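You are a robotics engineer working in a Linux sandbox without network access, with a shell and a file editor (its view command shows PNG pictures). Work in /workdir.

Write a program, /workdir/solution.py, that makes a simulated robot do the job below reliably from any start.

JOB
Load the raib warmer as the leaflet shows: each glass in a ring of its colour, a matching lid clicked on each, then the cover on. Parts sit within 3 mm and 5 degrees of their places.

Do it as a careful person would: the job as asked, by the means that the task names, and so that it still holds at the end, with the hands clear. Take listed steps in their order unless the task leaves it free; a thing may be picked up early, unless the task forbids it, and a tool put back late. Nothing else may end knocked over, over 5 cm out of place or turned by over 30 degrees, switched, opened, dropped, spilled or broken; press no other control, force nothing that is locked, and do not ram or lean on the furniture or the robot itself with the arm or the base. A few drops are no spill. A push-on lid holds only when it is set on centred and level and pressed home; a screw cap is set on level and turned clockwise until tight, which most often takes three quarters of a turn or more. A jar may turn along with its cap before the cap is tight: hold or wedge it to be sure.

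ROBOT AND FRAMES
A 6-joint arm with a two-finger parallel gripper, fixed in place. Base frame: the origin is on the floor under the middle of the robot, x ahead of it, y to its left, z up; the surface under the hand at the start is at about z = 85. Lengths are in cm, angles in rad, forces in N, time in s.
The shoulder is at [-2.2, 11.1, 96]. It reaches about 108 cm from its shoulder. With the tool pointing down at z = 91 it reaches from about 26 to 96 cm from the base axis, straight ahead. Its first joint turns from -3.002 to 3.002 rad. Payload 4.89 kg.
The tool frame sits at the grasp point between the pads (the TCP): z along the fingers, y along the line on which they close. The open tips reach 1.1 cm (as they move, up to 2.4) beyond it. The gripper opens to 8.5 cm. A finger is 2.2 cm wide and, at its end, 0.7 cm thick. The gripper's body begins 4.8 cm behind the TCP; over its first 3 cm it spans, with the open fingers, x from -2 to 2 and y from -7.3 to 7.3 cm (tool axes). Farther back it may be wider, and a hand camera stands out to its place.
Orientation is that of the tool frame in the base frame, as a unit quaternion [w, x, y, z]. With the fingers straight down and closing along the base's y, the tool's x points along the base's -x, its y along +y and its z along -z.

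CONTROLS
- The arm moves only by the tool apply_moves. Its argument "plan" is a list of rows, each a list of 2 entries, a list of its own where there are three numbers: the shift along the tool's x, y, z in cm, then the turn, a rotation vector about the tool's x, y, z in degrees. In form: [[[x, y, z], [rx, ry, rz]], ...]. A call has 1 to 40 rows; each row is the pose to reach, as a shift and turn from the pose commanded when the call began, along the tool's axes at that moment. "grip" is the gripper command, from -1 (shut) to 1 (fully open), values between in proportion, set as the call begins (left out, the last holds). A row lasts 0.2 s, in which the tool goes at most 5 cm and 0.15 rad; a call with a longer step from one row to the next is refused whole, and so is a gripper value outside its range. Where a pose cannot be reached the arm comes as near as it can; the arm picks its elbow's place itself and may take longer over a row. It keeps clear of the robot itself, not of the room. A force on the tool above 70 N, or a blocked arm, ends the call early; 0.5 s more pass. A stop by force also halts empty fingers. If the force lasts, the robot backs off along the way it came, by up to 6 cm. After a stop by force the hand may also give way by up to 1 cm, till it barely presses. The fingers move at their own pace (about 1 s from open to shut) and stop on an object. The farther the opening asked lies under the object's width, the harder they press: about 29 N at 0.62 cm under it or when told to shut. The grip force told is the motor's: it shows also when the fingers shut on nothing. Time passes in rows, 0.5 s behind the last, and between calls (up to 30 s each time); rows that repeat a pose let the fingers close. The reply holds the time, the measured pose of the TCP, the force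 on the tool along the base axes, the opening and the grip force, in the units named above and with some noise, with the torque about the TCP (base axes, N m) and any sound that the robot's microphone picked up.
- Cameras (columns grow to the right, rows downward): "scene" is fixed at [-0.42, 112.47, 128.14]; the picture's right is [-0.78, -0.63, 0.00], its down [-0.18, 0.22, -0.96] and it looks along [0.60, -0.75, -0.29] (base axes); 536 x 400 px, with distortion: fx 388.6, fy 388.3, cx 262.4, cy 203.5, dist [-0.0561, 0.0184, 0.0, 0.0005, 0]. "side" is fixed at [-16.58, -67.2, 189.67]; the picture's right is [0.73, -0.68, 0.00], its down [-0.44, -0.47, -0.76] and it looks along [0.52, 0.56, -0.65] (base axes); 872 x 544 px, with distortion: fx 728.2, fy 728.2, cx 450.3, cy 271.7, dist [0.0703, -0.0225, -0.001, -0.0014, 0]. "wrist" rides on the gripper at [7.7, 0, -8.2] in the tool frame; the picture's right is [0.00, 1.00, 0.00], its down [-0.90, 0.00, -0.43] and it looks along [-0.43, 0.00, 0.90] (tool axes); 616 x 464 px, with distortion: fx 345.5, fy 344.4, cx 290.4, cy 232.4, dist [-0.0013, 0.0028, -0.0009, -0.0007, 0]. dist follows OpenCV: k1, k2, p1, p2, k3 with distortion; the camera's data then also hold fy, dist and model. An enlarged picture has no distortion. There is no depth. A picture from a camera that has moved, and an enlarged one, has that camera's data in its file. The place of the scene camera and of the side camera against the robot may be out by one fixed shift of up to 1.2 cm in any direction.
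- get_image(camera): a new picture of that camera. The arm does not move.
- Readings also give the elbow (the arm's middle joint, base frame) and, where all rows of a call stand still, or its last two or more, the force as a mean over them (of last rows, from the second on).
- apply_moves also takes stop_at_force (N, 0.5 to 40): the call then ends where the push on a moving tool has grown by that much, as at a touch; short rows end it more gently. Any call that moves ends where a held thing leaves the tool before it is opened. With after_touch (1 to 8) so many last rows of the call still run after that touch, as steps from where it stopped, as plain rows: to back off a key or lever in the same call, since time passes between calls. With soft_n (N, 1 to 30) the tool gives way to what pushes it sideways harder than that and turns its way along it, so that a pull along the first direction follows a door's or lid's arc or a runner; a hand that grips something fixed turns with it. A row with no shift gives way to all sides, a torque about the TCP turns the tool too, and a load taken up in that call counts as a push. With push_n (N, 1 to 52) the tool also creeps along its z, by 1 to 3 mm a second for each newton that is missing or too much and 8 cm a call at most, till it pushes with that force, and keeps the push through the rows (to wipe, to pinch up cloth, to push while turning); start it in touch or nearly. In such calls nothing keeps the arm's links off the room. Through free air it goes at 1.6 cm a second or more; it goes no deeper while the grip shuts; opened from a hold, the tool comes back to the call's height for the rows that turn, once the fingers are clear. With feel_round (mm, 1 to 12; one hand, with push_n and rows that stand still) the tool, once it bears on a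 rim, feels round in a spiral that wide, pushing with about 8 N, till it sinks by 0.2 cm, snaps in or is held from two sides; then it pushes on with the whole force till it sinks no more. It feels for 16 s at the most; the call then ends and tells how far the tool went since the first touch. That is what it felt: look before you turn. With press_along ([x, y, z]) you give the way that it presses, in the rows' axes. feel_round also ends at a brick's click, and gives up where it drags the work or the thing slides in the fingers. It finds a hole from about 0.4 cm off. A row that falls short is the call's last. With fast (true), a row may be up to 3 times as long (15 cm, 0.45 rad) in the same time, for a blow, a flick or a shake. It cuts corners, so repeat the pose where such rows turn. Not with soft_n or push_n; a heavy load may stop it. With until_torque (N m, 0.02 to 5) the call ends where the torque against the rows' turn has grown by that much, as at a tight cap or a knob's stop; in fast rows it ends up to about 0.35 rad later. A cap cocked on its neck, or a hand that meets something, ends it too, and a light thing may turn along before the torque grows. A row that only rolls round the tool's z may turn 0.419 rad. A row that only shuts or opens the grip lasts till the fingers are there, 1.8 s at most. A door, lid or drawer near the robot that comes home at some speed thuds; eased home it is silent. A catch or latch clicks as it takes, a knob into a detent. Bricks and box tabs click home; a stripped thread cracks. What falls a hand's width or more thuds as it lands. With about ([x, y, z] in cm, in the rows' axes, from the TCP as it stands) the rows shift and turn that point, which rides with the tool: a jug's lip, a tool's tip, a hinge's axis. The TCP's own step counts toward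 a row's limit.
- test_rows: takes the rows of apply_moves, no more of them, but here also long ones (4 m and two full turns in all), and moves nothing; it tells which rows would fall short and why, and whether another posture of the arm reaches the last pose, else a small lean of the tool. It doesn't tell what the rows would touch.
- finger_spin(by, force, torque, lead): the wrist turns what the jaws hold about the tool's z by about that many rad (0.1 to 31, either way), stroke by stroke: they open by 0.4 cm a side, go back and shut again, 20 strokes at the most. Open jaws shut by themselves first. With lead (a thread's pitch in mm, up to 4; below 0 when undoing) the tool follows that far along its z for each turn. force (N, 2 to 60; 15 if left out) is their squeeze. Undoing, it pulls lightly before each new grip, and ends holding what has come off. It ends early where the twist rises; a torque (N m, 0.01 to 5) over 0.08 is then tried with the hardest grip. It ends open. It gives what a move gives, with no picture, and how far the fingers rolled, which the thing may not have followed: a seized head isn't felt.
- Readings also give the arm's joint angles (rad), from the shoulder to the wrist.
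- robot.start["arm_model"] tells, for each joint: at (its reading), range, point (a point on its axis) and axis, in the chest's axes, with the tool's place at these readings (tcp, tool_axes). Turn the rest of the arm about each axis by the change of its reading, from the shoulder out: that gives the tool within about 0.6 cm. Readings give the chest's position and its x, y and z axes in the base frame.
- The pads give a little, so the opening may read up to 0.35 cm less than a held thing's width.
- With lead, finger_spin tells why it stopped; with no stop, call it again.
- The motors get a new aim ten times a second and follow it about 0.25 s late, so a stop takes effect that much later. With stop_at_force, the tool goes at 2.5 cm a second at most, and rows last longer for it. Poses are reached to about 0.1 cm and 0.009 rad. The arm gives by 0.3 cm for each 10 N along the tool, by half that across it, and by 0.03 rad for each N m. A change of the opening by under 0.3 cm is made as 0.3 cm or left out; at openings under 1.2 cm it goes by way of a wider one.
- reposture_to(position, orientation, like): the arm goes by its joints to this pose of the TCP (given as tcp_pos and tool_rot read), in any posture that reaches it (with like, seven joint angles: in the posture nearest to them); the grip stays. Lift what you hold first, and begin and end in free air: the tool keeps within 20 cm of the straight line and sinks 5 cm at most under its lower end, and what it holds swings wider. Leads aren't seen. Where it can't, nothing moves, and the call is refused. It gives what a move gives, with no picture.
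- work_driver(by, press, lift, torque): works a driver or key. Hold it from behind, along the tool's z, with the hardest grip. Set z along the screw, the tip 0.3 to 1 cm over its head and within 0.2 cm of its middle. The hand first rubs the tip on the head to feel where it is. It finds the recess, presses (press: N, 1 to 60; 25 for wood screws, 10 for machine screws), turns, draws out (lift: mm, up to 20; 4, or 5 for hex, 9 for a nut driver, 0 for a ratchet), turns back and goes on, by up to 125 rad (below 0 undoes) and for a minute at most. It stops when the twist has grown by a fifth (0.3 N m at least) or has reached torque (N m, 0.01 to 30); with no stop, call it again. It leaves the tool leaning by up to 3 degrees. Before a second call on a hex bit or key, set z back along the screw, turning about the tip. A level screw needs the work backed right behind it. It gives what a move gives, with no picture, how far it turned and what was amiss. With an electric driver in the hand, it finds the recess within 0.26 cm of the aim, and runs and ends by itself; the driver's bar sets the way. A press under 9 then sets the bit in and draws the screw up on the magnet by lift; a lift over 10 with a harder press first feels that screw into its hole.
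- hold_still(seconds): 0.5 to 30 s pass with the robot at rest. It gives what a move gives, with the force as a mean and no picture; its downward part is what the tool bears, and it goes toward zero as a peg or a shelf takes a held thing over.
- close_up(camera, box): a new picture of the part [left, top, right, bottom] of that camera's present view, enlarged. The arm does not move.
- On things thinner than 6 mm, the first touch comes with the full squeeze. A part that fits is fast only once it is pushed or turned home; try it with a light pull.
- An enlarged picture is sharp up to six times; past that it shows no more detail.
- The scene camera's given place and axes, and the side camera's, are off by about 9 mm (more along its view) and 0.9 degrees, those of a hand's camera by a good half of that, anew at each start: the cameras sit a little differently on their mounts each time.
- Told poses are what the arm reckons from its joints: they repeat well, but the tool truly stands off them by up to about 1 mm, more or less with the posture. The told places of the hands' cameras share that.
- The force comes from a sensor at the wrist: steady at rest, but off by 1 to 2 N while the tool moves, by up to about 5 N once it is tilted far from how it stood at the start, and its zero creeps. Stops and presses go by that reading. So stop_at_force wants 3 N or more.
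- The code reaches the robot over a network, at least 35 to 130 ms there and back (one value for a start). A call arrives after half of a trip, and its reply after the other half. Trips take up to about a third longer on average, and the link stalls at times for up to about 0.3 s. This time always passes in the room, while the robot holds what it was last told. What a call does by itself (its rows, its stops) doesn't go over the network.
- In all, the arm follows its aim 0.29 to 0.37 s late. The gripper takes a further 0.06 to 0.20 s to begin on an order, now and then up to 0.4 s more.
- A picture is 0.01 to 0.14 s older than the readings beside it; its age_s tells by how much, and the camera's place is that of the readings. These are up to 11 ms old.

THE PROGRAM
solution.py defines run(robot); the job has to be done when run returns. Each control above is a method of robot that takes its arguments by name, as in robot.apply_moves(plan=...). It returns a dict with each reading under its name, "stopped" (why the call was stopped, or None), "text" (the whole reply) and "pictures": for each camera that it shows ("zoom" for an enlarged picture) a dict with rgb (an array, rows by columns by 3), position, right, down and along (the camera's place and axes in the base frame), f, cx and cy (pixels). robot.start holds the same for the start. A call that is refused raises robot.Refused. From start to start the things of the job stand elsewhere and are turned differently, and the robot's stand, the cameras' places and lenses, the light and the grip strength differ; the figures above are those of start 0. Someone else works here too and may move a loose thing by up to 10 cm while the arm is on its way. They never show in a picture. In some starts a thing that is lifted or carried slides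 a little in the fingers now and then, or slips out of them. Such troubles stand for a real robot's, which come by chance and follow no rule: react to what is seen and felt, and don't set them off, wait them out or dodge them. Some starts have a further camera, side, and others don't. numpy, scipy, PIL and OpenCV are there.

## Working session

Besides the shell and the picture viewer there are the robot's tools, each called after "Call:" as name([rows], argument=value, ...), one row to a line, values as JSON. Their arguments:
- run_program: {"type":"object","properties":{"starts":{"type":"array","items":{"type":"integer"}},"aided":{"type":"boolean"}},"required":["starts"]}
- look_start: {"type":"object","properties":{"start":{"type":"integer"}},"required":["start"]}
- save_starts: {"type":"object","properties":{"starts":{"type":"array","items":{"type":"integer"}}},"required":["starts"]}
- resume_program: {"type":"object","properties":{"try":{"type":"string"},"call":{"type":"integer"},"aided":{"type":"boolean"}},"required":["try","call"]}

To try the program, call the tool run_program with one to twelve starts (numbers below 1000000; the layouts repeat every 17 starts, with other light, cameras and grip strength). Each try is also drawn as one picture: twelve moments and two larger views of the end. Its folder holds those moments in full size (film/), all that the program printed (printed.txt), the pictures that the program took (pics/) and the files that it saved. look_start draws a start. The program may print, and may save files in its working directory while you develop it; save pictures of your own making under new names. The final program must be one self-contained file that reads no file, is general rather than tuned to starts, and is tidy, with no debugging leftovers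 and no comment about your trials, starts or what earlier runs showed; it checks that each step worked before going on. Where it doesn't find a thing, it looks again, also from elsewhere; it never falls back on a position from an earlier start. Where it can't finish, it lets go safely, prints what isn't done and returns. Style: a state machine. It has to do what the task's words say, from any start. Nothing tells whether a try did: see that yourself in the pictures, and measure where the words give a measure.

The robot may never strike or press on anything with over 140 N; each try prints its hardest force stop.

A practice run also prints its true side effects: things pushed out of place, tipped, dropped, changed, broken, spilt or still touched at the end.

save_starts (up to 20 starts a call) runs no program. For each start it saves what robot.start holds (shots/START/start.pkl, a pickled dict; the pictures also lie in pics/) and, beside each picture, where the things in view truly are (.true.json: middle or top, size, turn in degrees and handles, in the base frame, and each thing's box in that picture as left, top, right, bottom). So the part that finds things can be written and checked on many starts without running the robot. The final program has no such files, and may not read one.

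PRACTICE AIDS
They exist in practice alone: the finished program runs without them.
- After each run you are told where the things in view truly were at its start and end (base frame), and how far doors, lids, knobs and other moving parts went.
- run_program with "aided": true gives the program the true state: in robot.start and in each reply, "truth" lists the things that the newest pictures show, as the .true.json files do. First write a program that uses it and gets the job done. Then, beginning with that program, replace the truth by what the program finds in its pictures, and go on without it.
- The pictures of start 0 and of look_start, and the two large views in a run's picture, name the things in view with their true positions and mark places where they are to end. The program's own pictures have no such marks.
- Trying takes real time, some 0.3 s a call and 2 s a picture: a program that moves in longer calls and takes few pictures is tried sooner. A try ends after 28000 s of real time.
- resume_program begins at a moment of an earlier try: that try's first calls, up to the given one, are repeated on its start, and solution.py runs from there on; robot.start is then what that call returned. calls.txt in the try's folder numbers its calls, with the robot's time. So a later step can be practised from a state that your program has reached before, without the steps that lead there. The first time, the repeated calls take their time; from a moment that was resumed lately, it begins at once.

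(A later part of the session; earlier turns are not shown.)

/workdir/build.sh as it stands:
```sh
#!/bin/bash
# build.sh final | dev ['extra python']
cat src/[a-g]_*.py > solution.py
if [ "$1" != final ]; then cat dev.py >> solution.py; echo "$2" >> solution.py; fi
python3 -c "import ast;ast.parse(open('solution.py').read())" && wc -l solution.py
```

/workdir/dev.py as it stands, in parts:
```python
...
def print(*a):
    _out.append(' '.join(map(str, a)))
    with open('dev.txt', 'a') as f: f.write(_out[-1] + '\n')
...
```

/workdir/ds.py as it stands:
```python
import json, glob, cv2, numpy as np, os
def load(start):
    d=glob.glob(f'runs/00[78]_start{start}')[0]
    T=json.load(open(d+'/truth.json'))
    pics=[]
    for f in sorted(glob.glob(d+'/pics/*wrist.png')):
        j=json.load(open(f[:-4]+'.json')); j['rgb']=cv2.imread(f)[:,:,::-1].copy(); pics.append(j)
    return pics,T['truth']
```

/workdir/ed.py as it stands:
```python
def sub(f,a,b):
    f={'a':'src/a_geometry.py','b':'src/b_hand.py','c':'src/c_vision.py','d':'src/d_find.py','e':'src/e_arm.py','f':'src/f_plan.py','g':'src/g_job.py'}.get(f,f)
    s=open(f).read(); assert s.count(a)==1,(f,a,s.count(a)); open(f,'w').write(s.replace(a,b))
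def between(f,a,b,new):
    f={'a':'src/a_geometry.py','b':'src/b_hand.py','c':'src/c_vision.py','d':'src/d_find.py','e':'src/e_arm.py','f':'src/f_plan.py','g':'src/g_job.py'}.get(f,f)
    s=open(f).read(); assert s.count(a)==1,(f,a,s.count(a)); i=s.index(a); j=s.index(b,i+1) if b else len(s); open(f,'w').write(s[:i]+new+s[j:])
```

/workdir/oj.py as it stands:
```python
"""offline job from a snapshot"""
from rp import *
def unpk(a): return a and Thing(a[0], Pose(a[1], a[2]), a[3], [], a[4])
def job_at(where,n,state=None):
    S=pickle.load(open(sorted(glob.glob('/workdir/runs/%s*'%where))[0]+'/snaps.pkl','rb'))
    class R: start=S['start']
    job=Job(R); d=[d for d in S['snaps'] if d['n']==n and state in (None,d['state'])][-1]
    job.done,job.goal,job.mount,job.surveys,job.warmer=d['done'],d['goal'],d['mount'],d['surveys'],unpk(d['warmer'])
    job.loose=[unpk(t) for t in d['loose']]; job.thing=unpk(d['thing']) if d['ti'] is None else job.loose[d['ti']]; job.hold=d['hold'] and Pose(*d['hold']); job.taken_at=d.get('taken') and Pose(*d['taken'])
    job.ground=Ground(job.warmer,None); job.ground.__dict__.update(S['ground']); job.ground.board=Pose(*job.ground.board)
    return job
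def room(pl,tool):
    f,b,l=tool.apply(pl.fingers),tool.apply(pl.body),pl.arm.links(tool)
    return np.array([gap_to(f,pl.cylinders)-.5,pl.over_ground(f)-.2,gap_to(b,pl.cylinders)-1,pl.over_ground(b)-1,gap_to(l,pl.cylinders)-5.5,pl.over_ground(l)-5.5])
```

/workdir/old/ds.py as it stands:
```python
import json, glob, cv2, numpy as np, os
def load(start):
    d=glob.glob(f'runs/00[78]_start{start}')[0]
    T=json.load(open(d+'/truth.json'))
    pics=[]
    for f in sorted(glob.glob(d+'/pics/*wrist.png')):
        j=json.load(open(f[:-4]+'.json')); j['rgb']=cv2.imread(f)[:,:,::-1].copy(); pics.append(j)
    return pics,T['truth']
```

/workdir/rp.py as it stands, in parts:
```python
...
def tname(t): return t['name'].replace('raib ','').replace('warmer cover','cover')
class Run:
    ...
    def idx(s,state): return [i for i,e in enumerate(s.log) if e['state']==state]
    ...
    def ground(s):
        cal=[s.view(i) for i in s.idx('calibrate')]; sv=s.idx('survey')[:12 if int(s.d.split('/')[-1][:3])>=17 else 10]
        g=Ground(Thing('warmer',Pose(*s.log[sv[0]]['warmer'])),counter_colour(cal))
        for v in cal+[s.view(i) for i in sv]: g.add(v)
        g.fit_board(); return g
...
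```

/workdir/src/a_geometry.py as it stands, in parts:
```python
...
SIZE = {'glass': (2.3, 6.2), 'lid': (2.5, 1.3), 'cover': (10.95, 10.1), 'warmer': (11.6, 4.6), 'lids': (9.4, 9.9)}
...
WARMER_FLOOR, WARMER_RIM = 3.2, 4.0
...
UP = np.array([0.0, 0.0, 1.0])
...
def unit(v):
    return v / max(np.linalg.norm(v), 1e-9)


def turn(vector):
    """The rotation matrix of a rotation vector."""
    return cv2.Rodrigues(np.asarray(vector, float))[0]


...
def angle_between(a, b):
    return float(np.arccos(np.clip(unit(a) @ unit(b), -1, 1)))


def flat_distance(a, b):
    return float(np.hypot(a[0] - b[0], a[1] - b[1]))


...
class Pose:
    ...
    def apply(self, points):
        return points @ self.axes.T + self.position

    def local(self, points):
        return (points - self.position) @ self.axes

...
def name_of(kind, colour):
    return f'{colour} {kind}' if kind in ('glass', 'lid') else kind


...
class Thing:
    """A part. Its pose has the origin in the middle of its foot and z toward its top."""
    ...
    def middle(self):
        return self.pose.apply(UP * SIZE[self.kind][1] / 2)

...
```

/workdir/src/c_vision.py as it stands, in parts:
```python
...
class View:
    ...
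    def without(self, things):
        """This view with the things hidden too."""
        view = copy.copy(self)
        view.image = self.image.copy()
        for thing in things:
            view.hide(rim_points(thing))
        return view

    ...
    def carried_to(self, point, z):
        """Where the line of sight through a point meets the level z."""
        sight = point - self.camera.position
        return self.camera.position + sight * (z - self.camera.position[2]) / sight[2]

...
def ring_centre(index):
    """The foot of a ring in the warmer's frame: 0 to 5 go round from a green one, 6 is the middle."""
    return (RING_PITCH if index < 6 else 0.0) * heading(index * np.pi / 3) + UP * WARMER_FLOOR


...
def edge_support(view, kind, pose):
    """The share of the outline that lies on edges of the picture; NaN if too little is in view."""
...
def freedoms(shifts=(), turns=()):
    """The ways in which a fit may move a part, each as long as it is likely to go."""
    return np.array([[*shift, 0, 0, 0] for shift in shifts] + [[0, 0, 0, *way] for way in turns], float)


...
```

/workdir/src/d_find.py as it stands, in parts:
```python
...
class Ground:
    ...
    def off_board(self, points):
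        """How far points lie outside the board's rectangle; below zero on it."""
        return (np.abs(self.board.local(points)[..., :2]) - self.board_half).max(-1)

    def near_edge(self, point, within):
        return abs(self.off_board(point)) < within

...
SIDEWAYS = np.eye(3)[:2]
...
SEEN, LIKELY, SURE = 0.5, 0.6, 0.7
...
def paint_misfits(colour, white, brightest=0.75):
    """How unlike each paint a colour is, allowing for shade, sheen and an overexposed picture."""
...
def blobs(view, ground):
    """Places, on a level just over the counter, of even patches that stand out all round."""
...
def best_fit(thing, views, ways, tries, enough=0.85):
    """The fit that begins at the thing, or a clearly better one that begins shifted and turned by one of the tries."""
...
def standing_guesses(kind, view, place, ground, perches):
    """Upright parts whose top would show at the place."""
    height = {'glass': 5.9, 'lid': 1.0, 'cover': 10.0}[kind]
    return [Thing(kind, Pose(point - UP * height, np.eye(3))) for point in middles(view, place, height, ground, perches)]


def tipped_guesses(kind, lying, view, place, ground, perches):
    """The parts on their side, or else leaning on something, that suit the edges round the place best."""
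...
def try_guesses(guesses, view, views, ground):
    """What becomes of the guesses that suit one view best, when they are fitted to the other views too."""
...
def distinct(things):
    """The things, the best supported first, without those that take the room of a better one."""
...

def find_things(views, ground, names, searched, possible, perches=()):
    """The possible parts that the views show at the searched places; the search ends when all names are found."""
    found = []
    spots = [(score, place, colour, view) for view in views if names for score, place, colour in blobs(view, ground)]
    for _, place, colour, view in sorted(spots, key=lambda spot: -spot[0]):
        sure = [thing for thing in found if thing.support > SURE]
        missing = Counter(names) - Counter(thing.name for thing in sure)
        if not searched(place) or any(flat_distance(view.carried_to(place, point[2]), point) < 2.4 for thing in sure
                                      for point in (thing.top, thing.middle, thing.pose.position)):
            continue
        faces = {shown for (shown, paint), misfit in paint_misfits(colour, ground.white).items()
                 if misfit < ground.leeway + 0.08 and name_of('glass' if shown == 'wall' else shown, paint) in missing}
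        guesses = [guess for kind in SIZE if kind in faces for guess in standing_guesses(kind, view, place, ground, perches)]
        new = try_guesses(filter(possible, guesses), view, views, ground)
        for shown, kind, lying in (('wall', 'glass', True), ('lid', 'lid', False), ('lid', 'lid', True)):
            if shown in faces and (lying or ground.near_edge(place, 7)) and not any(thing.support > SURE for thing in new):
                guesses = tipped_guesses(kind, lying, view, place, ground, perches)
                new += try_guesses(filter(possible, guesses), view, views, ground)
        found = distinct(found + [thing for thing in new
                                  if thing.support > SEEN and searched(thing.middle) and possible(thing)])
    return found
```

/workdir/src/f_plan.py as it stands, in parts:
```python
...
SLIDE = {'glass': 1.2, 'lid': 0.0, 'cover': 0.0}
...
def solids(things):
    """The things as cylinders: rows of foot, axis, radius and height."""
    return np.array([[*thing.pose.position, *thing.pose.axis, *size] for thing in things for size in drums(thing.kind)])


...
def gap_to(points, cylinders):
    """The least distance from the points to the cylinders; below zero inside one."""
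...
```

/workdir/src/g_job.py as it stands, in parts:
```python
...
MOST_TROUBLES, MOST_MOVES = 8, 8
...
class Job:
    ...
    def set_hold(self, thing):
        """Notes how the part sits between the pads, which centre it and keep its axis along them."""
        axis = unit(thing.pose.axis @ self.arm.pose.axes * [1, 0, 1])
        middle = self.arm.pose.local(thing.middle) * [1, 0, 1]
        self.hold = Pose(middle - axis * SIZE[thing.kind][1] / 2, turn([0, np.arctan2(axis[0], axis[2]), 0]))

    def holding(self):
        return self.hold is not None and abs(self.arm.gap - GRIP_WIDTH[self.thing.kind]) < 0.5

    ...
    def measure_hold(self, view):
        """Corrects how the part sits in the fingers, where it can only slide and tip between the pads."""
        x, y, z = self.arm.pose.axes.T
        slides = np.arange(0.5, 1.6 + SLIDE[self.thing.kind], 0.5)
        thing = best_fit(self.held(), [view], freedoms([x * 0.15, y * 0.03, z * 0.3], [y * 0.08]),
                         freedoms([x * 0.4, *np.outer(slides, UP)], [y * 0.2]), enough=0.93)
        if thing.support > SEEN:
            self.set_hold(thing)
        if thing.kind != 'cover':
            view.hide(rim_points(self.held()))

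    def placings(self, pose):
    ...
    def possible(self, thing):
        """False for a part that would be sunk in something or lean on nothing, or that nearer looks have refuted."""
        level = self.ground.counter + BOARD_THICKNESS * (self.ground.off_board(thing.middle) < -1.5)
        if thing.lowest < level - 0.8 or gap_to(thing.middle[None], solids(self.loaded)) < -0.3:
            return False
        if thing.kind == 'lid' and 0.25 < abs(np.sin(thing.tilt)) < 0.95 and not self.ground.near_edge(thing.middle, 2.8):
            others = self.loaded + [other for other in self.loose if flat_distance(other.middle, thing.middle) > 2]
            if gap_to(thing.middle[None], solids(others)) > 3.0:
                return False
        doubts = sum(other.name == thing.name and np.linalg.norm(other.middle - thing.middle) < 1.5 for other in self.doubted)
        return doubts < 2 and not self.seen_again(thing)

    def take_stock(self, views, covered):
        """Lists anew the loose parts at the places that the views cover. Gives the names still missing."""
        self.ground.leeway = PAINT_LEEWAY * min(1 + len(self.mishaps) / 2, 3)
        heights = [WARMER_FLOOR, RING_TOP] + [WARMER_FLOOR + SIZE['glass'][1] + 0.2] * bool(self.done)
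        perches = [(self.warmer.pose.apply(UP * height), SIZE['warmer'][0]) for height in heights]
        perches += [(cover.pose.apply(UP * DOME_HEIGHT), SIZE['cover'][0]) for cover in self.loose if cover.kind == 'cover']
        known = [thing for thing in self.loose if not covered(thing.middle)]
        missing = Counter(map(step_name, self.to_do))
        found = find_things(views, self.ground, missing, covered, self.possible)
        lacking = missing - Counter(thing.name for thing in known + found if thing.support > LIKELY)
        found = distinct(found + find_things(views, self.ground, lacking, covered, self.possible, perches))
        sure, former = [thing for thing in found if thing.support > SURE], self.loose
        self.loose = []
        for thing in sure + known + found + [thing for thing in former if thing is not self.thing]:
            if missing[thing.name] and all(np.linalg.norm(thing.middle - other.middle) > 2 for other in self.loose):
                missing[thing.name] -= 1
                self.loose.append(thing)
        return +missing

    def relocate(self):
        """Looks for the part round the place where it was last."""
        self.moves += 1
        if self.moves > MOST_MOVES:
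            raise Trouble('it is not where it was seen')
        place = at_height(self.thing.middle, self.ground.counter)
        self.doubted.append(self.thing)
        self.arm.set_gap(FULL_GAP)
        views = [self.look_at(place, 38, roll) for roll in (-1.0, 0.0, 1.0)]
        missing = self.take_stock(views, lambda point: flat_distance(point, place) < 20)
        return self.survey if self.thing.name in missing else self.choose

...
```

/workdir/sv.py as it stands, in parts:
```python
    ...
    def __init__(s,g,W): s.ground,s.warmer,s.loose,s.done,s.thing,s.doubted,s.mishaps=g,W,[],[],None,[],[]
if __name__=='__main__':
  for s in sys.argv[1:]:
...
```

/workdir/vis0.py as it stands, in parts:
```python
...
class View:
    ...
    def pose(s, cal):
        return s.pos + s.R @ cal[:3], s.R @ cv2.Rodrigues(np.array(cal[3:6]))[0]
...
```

```bash
cd /workdir && cat > e1.py <<'EOF'
from ed import *
between('d','def find_things(',None,'''def find_things(views, ground, names, searched, possible, perches=(), on_edge=False):
    """The possible parts that the views show at the searched places; the search ends when all names are found.

    It looks on the perches if there are any, else on the ground; with on_edge, only for lids that stand on their edge.
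    """
    found = []
    tippings = [('lid', 'lid', True)] if on_edge else [('wall', 'glass', True), ('lid', 'lid', False)]
    spots = [(score, place, colour, view) for view in views if names for score, place, colour in blobs(view, ground)]
    for _, place, colour, view in sorted(spots, key=lambda spot: -spot[0]):
        sure = [thing for thing in found if thing.support > SURE]
        missing = Counter(names) - Counter(thing.name for thing in sure)
        if not searched(place) or any(flat_distance(view.carried_to(place, point[2]), point) < 2.4 for thing in sure
                                      for point in (thing.top, thing.middle, thing.pose.position)):
            continue
        faces = {shown for (shown, paint), misfit in paint_misfits(colour, ground.white).items()
                 if misfit < ground.leeway + 0.08 and name_of('glass' if shown == 'wall' else shown, paint) in missing}
        guesses = [guess for kind in SIZE if kind in faces and not on_edge
                   for guess in standing_guesses(kind, view, place, ground, perches)]
        new = try_guesses(filter(possible, guesses), view, views, ground)
        for shown, kind, lying in tippings:
            may_tip = lying or perches or ground.near_edge(place, 7)
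            if shown in faces and may_tip and not any(thing.support > SURE for thing in new):
                guesses = tipped_guesses(kind, lying, view, place, ground, perches)
                new += try_guesses(filter(possible, guesses), view, views, ground)
        found = distinct(found + [thing for thing in new
                                  if thing.support > SEEN and searched(thing.middle) and possible(thing)])
    return found
''')
sub('g','''        lacking = missing - Counter(thing.name for thing in known + found if thing.support > LIKELY)
        found = distinct(found + find_things(views, self.ground, lacking, covered, self.possible, perches))
        sure, former = [thing for thing in found if thing.support > SURE], self.loose
        self.loose = []
        for thing in sure + known + found + [thing for thing in former if thing is not self.thing]:
''','''        for elsewhere in ((perches, False), ((), True), (perches, True)):
            lacking = missing - Counter(thing.name for thing in known + found if thing.support > LIKELY)
            found = distinct(found + find_things(views, self.ground, lacking, covered, self.possible, *elsewhere))
        sure = [thing for thing in found if thing.support > SURE]
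        former = [thing for thing in self.loose if thing not in self.doubted]
        self.loose = []
        for thing in sure + known + found + former:
''')
sub('g','''        if thing.lowest < level - 0.8 or gap_to(thing.middle[None], solids(self.loaded)) < -0.3:
            return False
''','''        in_warmer = any(flat_distance(end, self.warmer.top) < SIZE['warmer'][0] - 0.3
                        and self.warmer.pose.local(end)[2] < WARMER_FLOOR - 0.5 for end in (thing.pose.position, thing.top))
        if in_warmer or thing.lowest < level - 0.8 or gap_to(thing.middle[None], solids(self.loaded)) < -0.3:
            return False
''')
EOF
python3 e1.py
cat > t51.py <<'EOF'
"""collect aim views of held parts"""
from rp import *
import os
out=[]
for d in sorted(os.listdir('runs')):
    if d[:3] not in ('017','018','024'): continue
    r=Run(d)
    for i,e in enumerate(r.log):
        if e['state']=='aim' and e['hold'] is not None and e['truth']:
            out.append((d,i))
print(len(out)); pickle.dump(out,open('aims.pkl','wb'))
r=Run(out[-1][0]); e=r.log[out[-3][1]]; print({k:v for k,v in e.items() if k!='truth'}); print(e['truth'][:3])
EOF
python3 t51.py
```

```text
525
{'state': 'aim', 'n': 381, 'kind': 'get_image', 'tool': (array([ 71.62,  10.12, 100.2 ]), array([[-0.87, -0.5 ,  0.  ],
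       [-0.5 ,  0.87, -0.  ],
       [-0.  , -0.  , -1.  ]])), 'gap': 5.04, 'step': ('lid', 2), 'done': 12, 'hold': (array([ 0.03, -0.  ,  2.33]), array([[-1., -0., -0.],
       [ 0.,  1., -0.],
       [ 0.,  0., -1.]])), 'mount': array([ 0.24,  0.19,  0.58, -0.  ,  0.  , -0.01]), 'thing': ('lid', 'green', array([ 62.52, -26.07,  86.09]), array([[ 1.  , -0.  ,  0.01],
       [-0.  ,  1.  ,  0.  ],
       [-0.01, -0.  ,  1.  ]])), 'warmer': (array([74.05, 11.54, 86.24]), array([[ 0., -1.,  0.],
       [ 1.,  0.,  0.],
       [ 0.,  0.,  1.]]))}
[{'name': 'raib warmer', 'centre': [74.2, 11.5, 88.5], 'size': [23.2, 23.2, 4.6], 'yaw': -90.0, 'tilt': 0, 'foot_top_z': [86.2, 90.8]}, {'name': 'white raib glass', 'centre': [74.3, 11.5, 92.5], 'size': [4.6, 4.6, 6.2], 'yaw': -90.0, 'tilt': 0, 'foot_top_z': [89.4, 95.6]}, {'name': 'pink raib glass', 'centre': [68.2, 15.0, 92.5], 'size': [4.6, 4.6, 6.2], 'yaw': -49.0, 'tilt': 0, 'foot_top_z': [89.4, 95.6]}]
```

```bash
cd /workdir && cat > t52.py <<'EOF'
from rp import *
A=pickle.load(open('aims.pkl','rb')); runs={}
def near(e,t): 
    c=[x for x in e['truth'] if tname(x)==t.name]
    return min(c,key=lambda x:np.linalg.norm(t.middle-x['centre'])) if c else None
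def cases(kind):
  for d,i in A:
    r=runs.setdefault(d,None) or Run(d); runs[d]=r; e=r.log[i]
    if e['step'][0]!=kind: continue
    tool=Pose(*e['tool']); held=replace(r.thing(i),pose=tool@Pose(*e['hold'])); T=near(e,held)
    if T is None: continue
    v=r.view(i); W=Pose(*e['warmer'])
    if kind=='lid':
        seat=Thing('glass',Pose(W.apply(ring_centre(e['step'][1])),np.eye(3)),held.colour)
        g=best_fit(seat,[v.without([held])],freedoms([*SIDEWAYS*0.3,UP*0.03]),freedoms(SIDEWAYS*0.25)); G=near(e,g)
        if G is None: continue
        off=g.middle-G['centre']
    else:
        G=[x for x in e['truth'] if x['name']=='raib warmer']
        if not G: continue
        off=W.position-np.r_[G[0]['centre'][:2],86.2]
    yield d,i,v,tool,held,np.array(T['centre'])+off,T['tilt']
def variant(held,v,tool,px,pz,pt,enough=.93,py=.03):
    x,y,z=tool.axes.T; slides=np.arange(0.5,1.6+SLIDE[held.kind],0.5)
    t=best_fit(held,[v],freedoms([x*px,y*py,z*pz],[y*pt]),freedoms([x*0.4,*np.outer(slides,UP)],[y*0.2]),enough=enough)
    return t if t.support>SEEN else held
if __name__=='__main__':
  rows=[]
  for d,i,v,tool,held,true,tilt in cases(sys.argv[1]):
    t=variant(held,v,tool,.15,.3,.08)
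    e0=(held.middle-true)@tool.axes; e1=(t.middle-true)@tool.axes
    rows.append((d,i,held.colour,e0,e1,edge_support(v,held.kind,held.pose),t.support,np.degrees(held.tilt),np.degrees(t.tilt),tilt,np.degrees(angle_between(tool.axis,-UP))))
  pickle.dump(rows,open('rows_%s.pkl'%sys.argv[1],'wb'))
  for c in ('white','pink','green'):
    R=[r for r in rows if r[2]==c]; E0=np.array([r[3] for r in R]); E1=np.array([r[4] for r in R])
    print(c,len(R),'prior med',np.median(E0,0),'q90',np.quantile(abs(E0),.9,0),'fit med',np.median(E1,0),'q90',np.quantile(abs(E1),.9,0),'max',abs(E1).max(0))
  for r in rows:
    if abs(r[4][0])>.17 or abs(r[3][0])>.2 or abs(r[3][2])>.3: print(r[0],r[1],r[2],r[3],r[4],'s %.2f %.2f tilt %.0f %.0f %d lean %.0f'%r[5:])
EOF
(python3 t52.py lid > o1.txt & python3 t52.py glass > o2.txt; wait); cat o1.txt o2.txt
```

```text
white 41 prior med [ 0.08 -0.03  0.01] q90 [0.18 0.13 0.18] fit med [ 0.07 -0.03 -0.  ] q90 [0.2  0.12 0.24] max [0.23 0.18 0.3 ]
pink 109 prior med [ 0.02 -0.03  0.02] q90 [0.18 0.16 0.15] fit med [ 0.03 -0.03  0.02] q90 [0.14 0.14 0.2 ] max [0.28 0.21 0.34]
green 103 prior med [ 0.04 -0.02  0.03] q90 [0.19 0.14 0.22] fit med [ 0.03 -0.02  0.05] q90 [0.17 0.13 0.25] max [0.67 0.21 0.69]
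017_start121 91 green [-0.19 -0.11  0.22] [-0.2  -0.1   0.34] s 0.70 0.88 tilt 0 1 0 lean 0
017_start121 102 green [-0.2  -0.14  0.25] [-0.18 -0.13  0.32] s 0.65 0.88 tilt 0 1 2 lean 30
017_start121 114 green [-0.4  -0.18  0.19] [-0.13 -0.17  0.69] s 0.54 0.66 tilt 0 1 7 lean 31
017_start121 126 green [-0.19 -0.18  0.64] [-0.67 -0.18 -0.2 ] s 0.23 0.77 tilt 0 1 9 lean 29
017_start121 132 green [-0.62 -0.17 -0.31] [-0.63 -0.17 -0.3 ] s 0.65 0.62 tilt 0 0 11 lean 31
017_start122 87 pink [ 0.1  -0.08  0.02] [ 0.18 -0.06 -0.11] s 0.71 0.90 tilt 0 5 0 lean 0
017_start125 118 white [0.24 0.13 0.02] [ 0.2   0.11 -0.07] s 0.50 0.80 tilt 0 1 0 lean 0
017_start125 149 green [0.23 0.14 0.57] [ 0.17  0.13 -0.11] s 0.37 0.90 tilt 0 2 1 lean 0
017_start130 54 pink [ 0.2   0.03 -0.04] [ 0.14  0.03 -0.09] s 0.75 1.00 tilt 0 1 1 lean 25
017_start131 79 white [ 0.15 -0.13 -0.01] [ 0.21 -0.12 -0.18] s 0.83 0.91 tilt 0 3 1 lean 5
017_start131 92 pink [ 0.21 -0.14 -0.01] [ 0.15 -0.13 -0.11] s 0.43 0.86 tilt 0 2 0 lean 0
018_start140 84 green [-0.17 -0.09 -0.42] [-0.04 -0.08  0.1 ] s 0.38 0.89 tilt 0 0 1 lean 15
018_start142 105 green [0.21 0.07 0.06] [-0.08  0.06  0.18] s 0.69 0.93 tilt 0 1 0 lean 1
018_start142 112 green [0.23 0.01 0.43] [ 0.2   0.01 -0.09] s 0.31 0.88 tilt 0 2 2 lean 0
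018_start145 50 white [ 0.27  0.06 -0.05] [ 0.15  0.05 -0.01] s 0.72 0.95 tilt 0 0 0 lean 0
018_start147 59 pink [ 0.2  -0.02 -0.06] [ 0.1  -0.01 -0.06] s 0.66 0.98 tilt 0 0 0 lean 25
018_start150 82 pink [ 0.22 -0.18 -0.02] [ 0.28 -0.18 -0.29] s 0.52 0.72 tilt 0 3 0 lean 0
018_start150 86 pink [ 0.19 -0.1   0.07] [ 0.24 -0.1  -0.22] s 0.52 0.78 tilt 0 4 0 lean 0
018_start150 91 green [ 0.12 -0.1   0.08] [-0.19 -0.1   0.31] s 0.66 0.72 tilt 0 0 0 lean 10
018_start150 98 green [-0.21 -0.15  0.16] [ 0.15 -0.14 -0.08] s 0.78 0.85 tilt 0 2 2 lean 0
018_start151 70 green [ 0.15  0.1  -0.  ] [ 0.19  0.08 -0.11] s 0.93 1.00 tilt 0 2 1 lean 0
024_start156 50 white [-0.19 -0.09 -0.06] [-0.22 -0.07  0.13] s 0.32 0.83 tilt 0 12 0 lean 30
024_start157 72 green [ 0.07 -0.12 -0.  ] [ 0.19 -0.11 -0.24] s 0.74 0.88 tilt 0 4 0 lean 0
024_start157 79 green [-0.2  -0.1   0.25] [-0.18 -0.09  0.24] s 0.61 0.86 tilt 0 3 2 lean 0
024_start158 59 pink [ 0.25  0.12 -0.03] [ 0.22  0.1  -0.11] s 0.68 0.90 tilt 0 2 0 lean 0
024_start158 63 pink [0.18 0.04 0.05] [ 0.23  0.03 -0.15] s 0.67 0.90 tilt 0 3 0 lean 0
024_start158 74 green [ 0.19  0.1  -0.03] [ 0.23  0.09 -0.26] s 0.78 0.85 tilt 1 3 1 lean 6
024_start160 62 white [0.15 0.02 0.02] [ 0.2   0.01 -0.11] s 0.95 0.97 tilt 0 4 1 lean 5
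024_start161 140 white [-0.04 -0.13  0.49] [-0.14 -0.11  0.27] s 0.22 0.78 tilt 0 1 1 lean 5
024_start162 58 pink [ 0.19 -0.07  0.04] [ 0.2  -0.06 -0.2 ] s 0.58 0.90 tilt 0 7 0 lean 15
024_start164 50 white [0.27 0.02 0.01] [ 0.23  0.01 -0.15] s 0.50 0.91 tilt 0 3 0 lean 5
024_start164 83 green [ 0.23  0.13 -0.06] [ 0.14  0.12 -0.12] s 0.55 0.95 tilt 0 1 1 lean 30
white 35 prior med [ 0.1  -0.02  0.02] q90 [0.14 0.14 0.07] fit med [ 0.04 -0.01  0.05] q90 [0.1  0.12 0.13] max [0.16 0.15 0.39]
pink 104 prior med [ 0.11 -0.04 -0.  ] q90 [0.22 0.14 0.08] fit med [ 0.02 -0.03  0.06] q90 [0.11 0.11 0.14] max [0.22 0.22 0.3 ]
green 103 prior med [ 0.1  -0.02 -0.  ] q90 [0.19 0.14 0.06] fit med [ 0.03 -0.01  0.05] q90 [0.14 0.12 0.14] max [0.37 0.21 0.34]
017_start121 30 pink [ 0.21 -0.13  0.04] [ 0.04 -0.1   0.14] s 0.73 0.84 tilt 0 2 0 lean 10
017_start122 26 pink [ 0.13 -0.08 -0.  ] [ 0.19 -0.06 -0.08] s 0.80 0.84 tilt 0 2 0 lean 0
017_start125 26 pink [ 0.22  0.14 -0.06] [-0.11  0.12  0.18] s 0.79 0.88 tilt 0 1 0 lean 10
017_start125 30 pink [ 0.22  0.12 -0.04] [0.06 0.1  0.06] s 0.76 0.92 tilt 0 1 1 lean 10
017_start127 34 pink [ 0.23 -0.04  0.05] [ 0.1  -0.01  0.05] s 0.67 0.89 tilt 0 0 1 lean 0
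017_start129 39 pink [ 0.23 -0.   -0.05] [ 0.05 -0.04  0.07] s 0.81 0.89 tilt 0 1 0 lean 10
017_start129 43 green [ 0.29  0.16 -0.03] [0.   0.13 0.18] s 0.71 0.84 tilt 0 0 0 lean 11
017_start130 38 green [ 0.17 -0.06 -0.07] [ 0.27 -0.05 -0.1 ] s 0.85 0.87 tilt 0 1 0 lean 0
017_start131 31 pink [ 0.22 -0.03  0.02] [ 0.11 -0.    0.06] s 0.59 0.76 tilt 0 2 0 lean 10
017_start131 55 green [ 0.2   0.02 -0.34] [ 0.2   0.03 -0.1 ] s 0.56 0.71 tilt 0 0 0 lean 15
017_start131 59 green [ 0.19 -0.09  0.03] [ 0.17 -0.08 -0.03] s 0.57 0.69 tilt 0 1 0 lean 0
018_start138 38 pink [ 0.23 -0.06  0.01] [ 0.04 -0.02  0.13] s 0.76 0.93 tilt 0 0 0 lean 10
018_start138 42 pink [ 0.22 -0.05 -0.08] [ 0.03 -0.01  0.07] s 0.68 0.95 tilt 0 0 0 lean 10
018_start139 26 pink [ 0.18 -0.14  0.02] [ 0.22 -0.11 -0.03] s 0.76 0.90 tilt 0 1 0 lean 0
018_start141 22 white [ 0.11 -0.02 -1.76] [ 0.08 -0.    0.01] s 0.37 0.80 tilt 0 1 0 lean 0
018_start141 26 pink [ 0.24 -0.07  0.  ] [ 0.1  -0.05  0.09] s 0.67 0.94 tilt 1 1 1 lean 10
018_start143 35 pink [ 0.22 -0.09 -0.05] [-0.11 -0.08  0.27] s 0.71 0.83 tilt 0 1 0 lean 10
018_start143 83 pink [ 0.17 -0.06 -0.01] [ 0.17 -0.06 -0.3 ] s 0.58 0.74 tilt 0 1 0 lean 0
018_start143 91 green [ 0.21 -0.14  0.02] [ 0.18 -0.13  0.14] s 0.67 0.76 tilt 0 1 0 lean 6
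018_start143 95 green [ 0.34  0.12 -2.47] [ 0.26  0.13 -0.14] s 0.32 0.72 tilt 0 1 5 lean 0
018_start143 96 green [ 0.24  0.13 -0.91] [ 0.14  0.13 -0.1 ] s 0.63 0.68 tilt 0 1 6 lean 1
018_start145 34 pink [ 0.25 -0.01 -0.02] [ 0.12 -0.    0.09] s 0.71 0.93 tilt 0 2 0 lean 15
018_start145 46 green [ 0.26 -0.02 -0.03] [ 0.11 -0.03  0.1 ] s 0.79 0.93 tilt 0 0 0 lean 15
018_start146 22 white [ 0.22 -0.1   0.06] [-0.03 -0.08  0.19] s 0.69 0.81 tilt 0 1 0 lean 0
018_start146 38 green [ 0.22 -0.01 -0.05] [0.03 0.   0.03] s 0.83 0.96 tilt 0 1 0 lean 10
018_start147 47 green [ 0.12 -0.01  0.06] [0.19 0.   0.03] s 0.85 0.88 tilt 0 1 0 lean 0
024_start157 38 green [ 0.09 -0.11 -0.  ] [ 0.37 -0.1  -0.23] s 0.61 0.71 tilt 0 0 0 lean 14
024_start158 22 white [ 0.22  0.07 -0.27] [0.16 0.06 0.15] s 0.78 0.90 tilt 0 1 0 lean 0
024_start158 26 pink [ 0.17  0.11 -0.45] [ 0.11  0.08 -0.01] s 0.61 0.87 tilt 0 2 0 lean 10
024_start158 30 pink [ 0.24  0.05 -0.05] [0.16 0.02 0.03] s 0.72 0.82 tilt 0 1 0 lean 10
024_start158 34 pink [ 0.2   0.02 -0.02] [ 0.18 -0.   -0.02] s 0.81 0.90 tilt 0 0 0 lean 0
024_start162 46 green [ 0.2  -0.1   0.01] [ 0.2  -0.1  -0.34] s 0.79 0.89 tilt 0 1 0 lean 0
024_start166 31 pink [0.1  0.07 0.01] [-0.17  0.05  0.27] s 0.61 0.73 tilt 0 0 0 lean 15
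```

```bash
cd /workdir && cat > t53.py <<'EOF'
from t52 import *
V={'base':(.15,.3,.08,.93,.03),'yfree':(.15,.3,.08,.93,.2),'xtight':(.03,.3,.08,.93,.2),'tight':(.03,.05,.02,.93,.2),'ztight':(.15,.03,.02,.93,.2)}
rows=[]
for d,i,v,tool,held,true,tilt in cases(sys.argv[1]):
    row=[(held.middle-true)@tool.axes]
    for k,a in V.items():
        t=variant(held,v,tool,*a); row.append((t.middle-true)@tool.axes)
    rows.append((d,i,np.array(row)))
E=np.array([r[2] for r in rows])
for k,e in zip(['prior',*V],E.transpose(1,0,2)):
    l=np.hypot(e[:,0],e[:,1])
    print('%7s'%k,'med',np.median(e,0),'q90',np.quantile(abs(e),.9,0),'lat',np.quantile(l,[.5,.9,.97,1]))
for d in sorted(set(r[0] for r in rows)):
    e=np.array([r[2] for r in rows if r[0]==d]); print(d,'prior',np.median(e[:,0],0),'yfree',np.median(e[:,2],0),'sd',e[:,2].std(0))
EOF
(python3 t53.py lid > o1.txt & python3 t53.py glass > o2.txt; wait); cat o1.txt; head -6 o2.txt
```

```text
  prior med [ 0.03 -0.03  0.02] q90 [0.19 0.15 0.19] lat [0.12 0.22 0.27 0.64]
   base med [ 0.04 -0.03  0.03] q90 [0.16 0.14 0.23] lat [0.1  0.2  0.24 0.7 ]
  yfree med [ 0.04 -0.    0.02] q90 [0.13 0.07 0.15] lat [0.07 0.14 0.19 0.24]
 xtight med [0.04 0.   0.02] q90 [0.18 0.08 0.21] lat [0.09 0.19 0.23 0.68]
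  tight med [ 0.04 -0.    0.03] q90 [0.18 0.09 0.21] lat [0.09 0.2  0.45 0.86]
 ztight med [ 0.05 -0.    0.02] q90 [0.13 0.08 0.19] lat [0.08 0.14 0.18 0.83]
017_start121 prior [-0.16 -0.15  0.11] yfree [-0.01 -0.05  0.1 ] sd [0.08 0.03 0.2 ]
017_start122 prior [ 0.1  -0.08  0.02] yfree [ 0.09 -0.01 -0.02] sd [0.03 0.04 0.04]
017_start123 prior [ 0.04  0.1  -0.01] yfree [0.02 0.02 0.02] sd [0.02 0.02 0.04]
017_start124 prior [-0.04  0.04 -0.01] yfree [0.02 0.03 0.02] sd [0.09 0.04 0.08]
017_start125 prior [0.1  0.13 0.02] yfree [0.06 0.01 0.02] sd [0.06 0.04 0.07]
017_start126 prior [-0.03  0.05  0.02] yfree [ 0.02 -0.    0.  ] sd [0.07 0.05 0.09]
017_start127 prior [ 0.02 -0.06  0.03] yfree [ 0.02 -0.03  0.  ] sd [0.04 0.04 0.06]
017_start129 prior [0.12 0.05 0.01] yfree [ 0.09 -0.02 -0.05] sd [0.03 0.06 0.05]
017_start130 prior [0.02 0.   0.05] yfree [0.03 0.01 0.05] sd [0.05 0.04 0.07]
017_start131 prior [ 0.09 -0.13 -0.02] yfree [ 0.08 -0.04 -0.01] sd [0.05 0.03 0.07]
017_start132 prior [ 0.08  0.03 -0.  ] yfree [ 0.07 -0.    0.01] sd [0.06 0.05 0.11]
017_start133 prior [-0.03 -0.04  0.02] yfree [0.03 0.01 0.  ] sd [0.04 0.04 0.06]
018_start138 prior [-0.03 -0.1   0.07] yfree [ 0.06 -0.01  0.  ] sd [0.03 0.02 0.03]
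018_start139 prior [-0.02 -0.07  0.01] yfree [0.02 0.02 0.08] sd [0.04 0.03 0.09]
018_start140 prior [ 0.04 -0.09 -0.01] yfree [ 0.06 -0.    0.  ] sd [0.05 0.03 0.08]
018_start141 prior [ 0.06 -0.06  0.06] yfree [ 0.06 -0.02  0.04] sd [0.06 0.05 0.06]
018_start142 prior [0.1  0.09 0.07] yfree [0.04 0.01 0.04] sd [0.08 0.02 0.11]
018_start143 prior [ 0.01 -0.11 -0.01] yfree [ 0.05  0.   -0.03] sd [0.04 0.06 0.07]
018_start145 prior [ 0.11  0.05 -0.01] yfree [0.05 0.04 0.02] sd [0.06 0.04 0.04]
018_start146 prior [-0.03 -0.02  0.07] yfree [-0.02  0.01  0.07] sd [0.05 0.04 0.08]
018_start147 prior [ 0.1  -0.05  0.02] yfree [ 0.07 -0.01 -0.04] sd [0.07 0.03 0.09]
018_start149 prior [ 0.04 -0.01 -0.01] yfree [ 0.04 -0.04 -0.01] sd [0.06 0.05 0.1 ]
018_start150 prior [ 0.15 -0.14 -0.  ] yfree [ 0.1  -0.02 -0.07] sd [0.06 0.04 0.08]
018_start151 prior [ 0.02  0.07 -0.  ] yfree [0.03 0.01 0.01] sd [0.04 0.03 0.07]
024_start155 prior [-0.   -0.    0.03] yfree [ 0.03 -0.    0.04] sd [0.03 0.04 0.04]
024_start156 prior [-0.04 -0.07  0.01] yfree [ 0.02 -0.    0.01] sd [0.07 0.03 0.08]
024_start157 prior [ 0.01 -0.12  0.02] yfree [ 0.04 -0.   -0.01] sd [0.1  0.05 0.09]
024_start158 prior [ 0.11  0.1  -0.03] yfree [ 0.08  0.01 -0.02] sd [0.07 0.05 0.08]
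024_start160 prior [0.02 0.06 0.04] yfree [0.07 0.02 0.02] sd [0.06 0.02 0.05]
024_start161 prior [-0.02 -0.17  0.01] yfree [ 0.02 -0.04  0.08] sd [0.06 0.06 0.08]
024_start162 prior [ 0.05 -0.09  0.04] yfree [0.06 0.01 0.02] sd [0.04 0.03 0.18]
024_start163 prior [-0.02 -0.   -0.  ] yfree [0.02 0.02 0.04] sd [0.12 0.03 0.14]
024_start164 prior [0.09 0.02 0.01] yfree [ 0.07 -0.02  0.  ] sd [0.06 0.04 0.08]
024_start167 prior [ 0.05 -0.02  0.04] yfree [ 0.04 -0.04  0.1 ] sd [0.05 0.04 0.08]
  prior med [ 0.1  -0.03 -0.  ] q90 [0.2  0.14 0.07] lat [0.14 0.22 0.25 0.36]
   base med [ 0.03 -0.02  0.05] q90 [0.12 0.12 0.14] lat [0.08 0.16 0.21 0.38]
  yfree med [ 0.02 -0.    0.05] q90 [0.11 0.07 0.13] lat [0.06 0.12 0.19 0.37]
 xtight med [ 0.09 -0.   -0.  ] q90 [0.19 0.07 0.11] lat [0.1  0.21 0.23 0.47]
  tight med [ 0.08 -0.   -0.01] q90 [0.18 0.07 0.09] lat [0.09 0.19 0.24 0.59]
 ztight med [ 0.05 -0.    0.01] q90 [0.12 0.07 0.07] lat [0.07 0.13 0.18 0.52]
```

```bash
cd /workdir && sed -i "s/^V=.*/V={'yfree':(.15,.3,.08,.93,.2),'y.1':(.15,.3,.08,.93,.1),'z.12':(.15,.12,.08,.93,.15),'z.07':(.15,.07,.08,.93,.15),'z.12t.04':(.15,.12,.04,.93,.15)}/" t53.py && (python3 t53.py lid > o1.txt & python3 t53.py glass > o2.txt; wait); head -6 o1.txt; head -6 o2.txt
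```

```text
  prior med [ 0.03 -0.03  0.02] q90 [0.19 0.15 0.19] lat [0.12 0.22 0.27 0.64]
  yfree med [ 0.04 -0.    0.02] q90 [0.13 0.07 0.15] lat [0.07 0.14 0.19 0.24]
    y.1 med [ 0.04 -0.01  0.02] q90 [0.14 0.09 0.17] lat [0.08 0.14 0.19 0.25]
   z.12 med [ 0.04 -0.    0.02] q90 [0.12 0.07 0.15] lat [0.08 0.14 0.18 0.73]
   z.07 med [ 0.04 -0.    0.02] q90 [0.12 0.07 0.18] lat [0.07 0.13 0.17 0.73]
z.12t.04 med [ 0.04 -0.    0.03] q90 [0.11 0.08 0.15] lat [0.07 0.13 0.18 0.75]
  prior med [ 0.1  -0.03 -0.  ] q90 [0.2  0.14 0.07] lat [0.14 0.22 0.25 0.36]
  yfree med [ 0.02 -0.    0.05] q90 [0.11 0.07 0.13] lat [0.06 0.12 0.19 0.37]
    y.1 med [ 0.03 -0.    0.05] q90 [0.11 0.07 0.13] lat [0.06 0.13 0.19 0.29]
   z.12 med [ 0.03 -0.    0.04] q90 [0.11 0.07 0.11] lat [0.06 0.13 0.22 0.29]
   z.07 med [ 0.04 -0.    0.03] q90 [0.11 0.07 0.09] lat [0.06 0.13 0.22 0.29]
z.12t.04 med [ 0.03 -0.    0.04] q90 [0.1  0.07 0.1 ] lat [0.06 0.12 0.18 0.29]
```

```bash
cd /workdir && cat > e1.py <<'EOF'
from ed import *
sub('g','''        """Notes how the part sits between the pads, which centre it and keep its axis along them."""
        axis = unit(thing.pose.axis @ self.arm.pose.axes * [1, 0, 1])
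        middle = self.arm.pose.local(thing.middle) * [1, 0, 1]
        self.hold = Pose(middle - axis * SIZE[thing.kind][1] / 2, turn([0, np.arctan2(axis[0], axis[2]), 0]))
''','''        """Notes how the part sits between the pads, which keep its axis along them."""
        axis = unit(thing.pose.axis @ self.arm.pose.axes * [1, 0, 1])
        foot = self.arm.pose.local(thing.middle) - axis * SIZE[thing.kind][1] / 2
        self.hold = Pose(foot, turn([0, np.arctan2(axis[0], axis[2]), 0]))
''')
sub('g','''        self.set_hold(thing)
        if not self.holding():
''','''        self.set_hold(thing)
        self.hold.position[1] = 0.0  # the pads centre the part
        if not self.holding():
''')
sub('g','''        """Corrects how the part sits in the fingers, where it can only slide and tip between the pads."""''','''        """Corrects where the camera sees the part in the fingers, between which it may slide and tip."""''')
sub('g','freedoms([x * 0.15, y * 0.03, z * 0.3], [y * 0.08])','freedoms([x * 0.15, y * 0.17, z * 0.25], [y * 0.08])')
EOF
python3 e1.py; cat > t54.py <<'EOF'
from oj import *
r=Run('024_start161')
job=job_at('024_start161',245,'survey'); I=[i for i in r.idx('survey') if 245<r.log[i]['n']<=269]
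V=[r.view(i) for i in I]; job.mishaps=[1,2]
for keep in (True,False):
    if not keep: V=[v.without([t for t in job.loose if t.name=='white lid']) for v in V]; job.loose=[t for t in job.loose if t.name!='white lid']
    t0=time.time(); print(job.take_stock(V,lambda p:job.ground.off_board(p)<28),time.time()-t0)
    for t in job.loose: print(t.name,'%.2f'%t.support,t.middle,np.degrees(t.tilt).round())
EOF
python3 t54.py; (python3 sv.py 024_start155 024_start156 024_start157 024_start158 024_start160 > o1.txt & python3 sv.py 024_start161 024_start162 024_start163 024_start164 024_start166 024_start167 > o2.txt; wait); cat o1.txt o2.txt
```

```text
Counter() 3.097963333129883
green lid 0.95 [ 53.32 -21.96  86.86] 0.0
green lid 0.95 [55.99 -5.84 86.86] 0.0
pink lid 0.94 [ 55.99 -13.79  86.7 ] 1.0
pink lid 0.91 [62.3  61.71 85.66] 0.0
green lid 0.89 [66.22 52.44 86.86] 0.0
pink lid 0.88 [ 59.7  -29.8   86.86] 0.0
white lid 0.80 [38.07 56.94 85.66] 0.0
cover 0.75 [64.14 37.14 91.26] 0.0
Counter() 58.11331629753113
green lid 0.95 [ 53.32 -21.96  86.86] 0.0
green lid 0.95 [55.99 -5.84 86.86] 0.0
pink lid 0.94 [ 55.99 -13.79  86.7 ] 1.0
pink lid 0.91 [62.3  61.71 85.66] 0.0
green lid 0.89 [66.22 52.44 86.86] 0.0
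pink lid 0.88 [ 59.7  -29.8   86.86] 0.0
cover 0.75 [64.14 37.14 91.26] 0.0
white lid 0.68 [52.59 15.07 87.07] 83.0
024_start155 t 9.1
     green glass s0.78 n4 e[-0.01 -0.03 -0.19] tilt 88/90 dir 178
024_start156 t 6.5
024_start157 t 9.1
     cover s0.68 n4 e[-0.06 -0.02  0.05] tilt 0/0 dir 0
024_start158 t 5.6
024_start160 t 7.8
     pink glass s0.86 n4 e[-0.08  0.04 -0.11] tilt 89/90 dir 0
024_start161 t 7.6
     green glass s0.84 n4 e[-0.08 -0.05 -0.19] tilt 88/90 dir -177
024_start162 t 41.0
     green glass s0.67 n2 e[-0.1  -0.01  0.  ] tilt 0/0 dir 0
024_start163 t 12.4
     green glass s0.80 n4 e[ 0.09 -0.09 -0.19] tilt 89/90 dir -2
     cover s0.60 n4 e[-0.08 -0.05  0.05] tilt 0/0 dir 0
     pink lid s0.86 n4 e[ 0.02  0.04 -0.11] tilt 19/25 dir 178
024_start164 t 7.4
024_start166 t 11.1
     cover s0.68 n4 e[-0.02 -0.06  0.05] tilt 0/0 dir 0
024_start167 t 64.6
     pink glass s0.59 n2 e[ 0.35  0.18 -0.25] tilt 90/90 dir 16
     pink glass s0.83 n4 e[ 0.27 -0.05 -0.25] tilt 89/90 dir -3
```

```bash
cd /workdir && python3 - <<'EOF'
from ed import *
sub('g',"        return self.survey if self.thing.name in missing else self.choose","        return self.survey if self.thing.name in missing or self.moves == MOST_MOVES // 2 else self.choose")
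EOF
rm -rf src_bak5; cp -r src src_bak5; ./build.sh dev
```

```text
1732 solution.py
```

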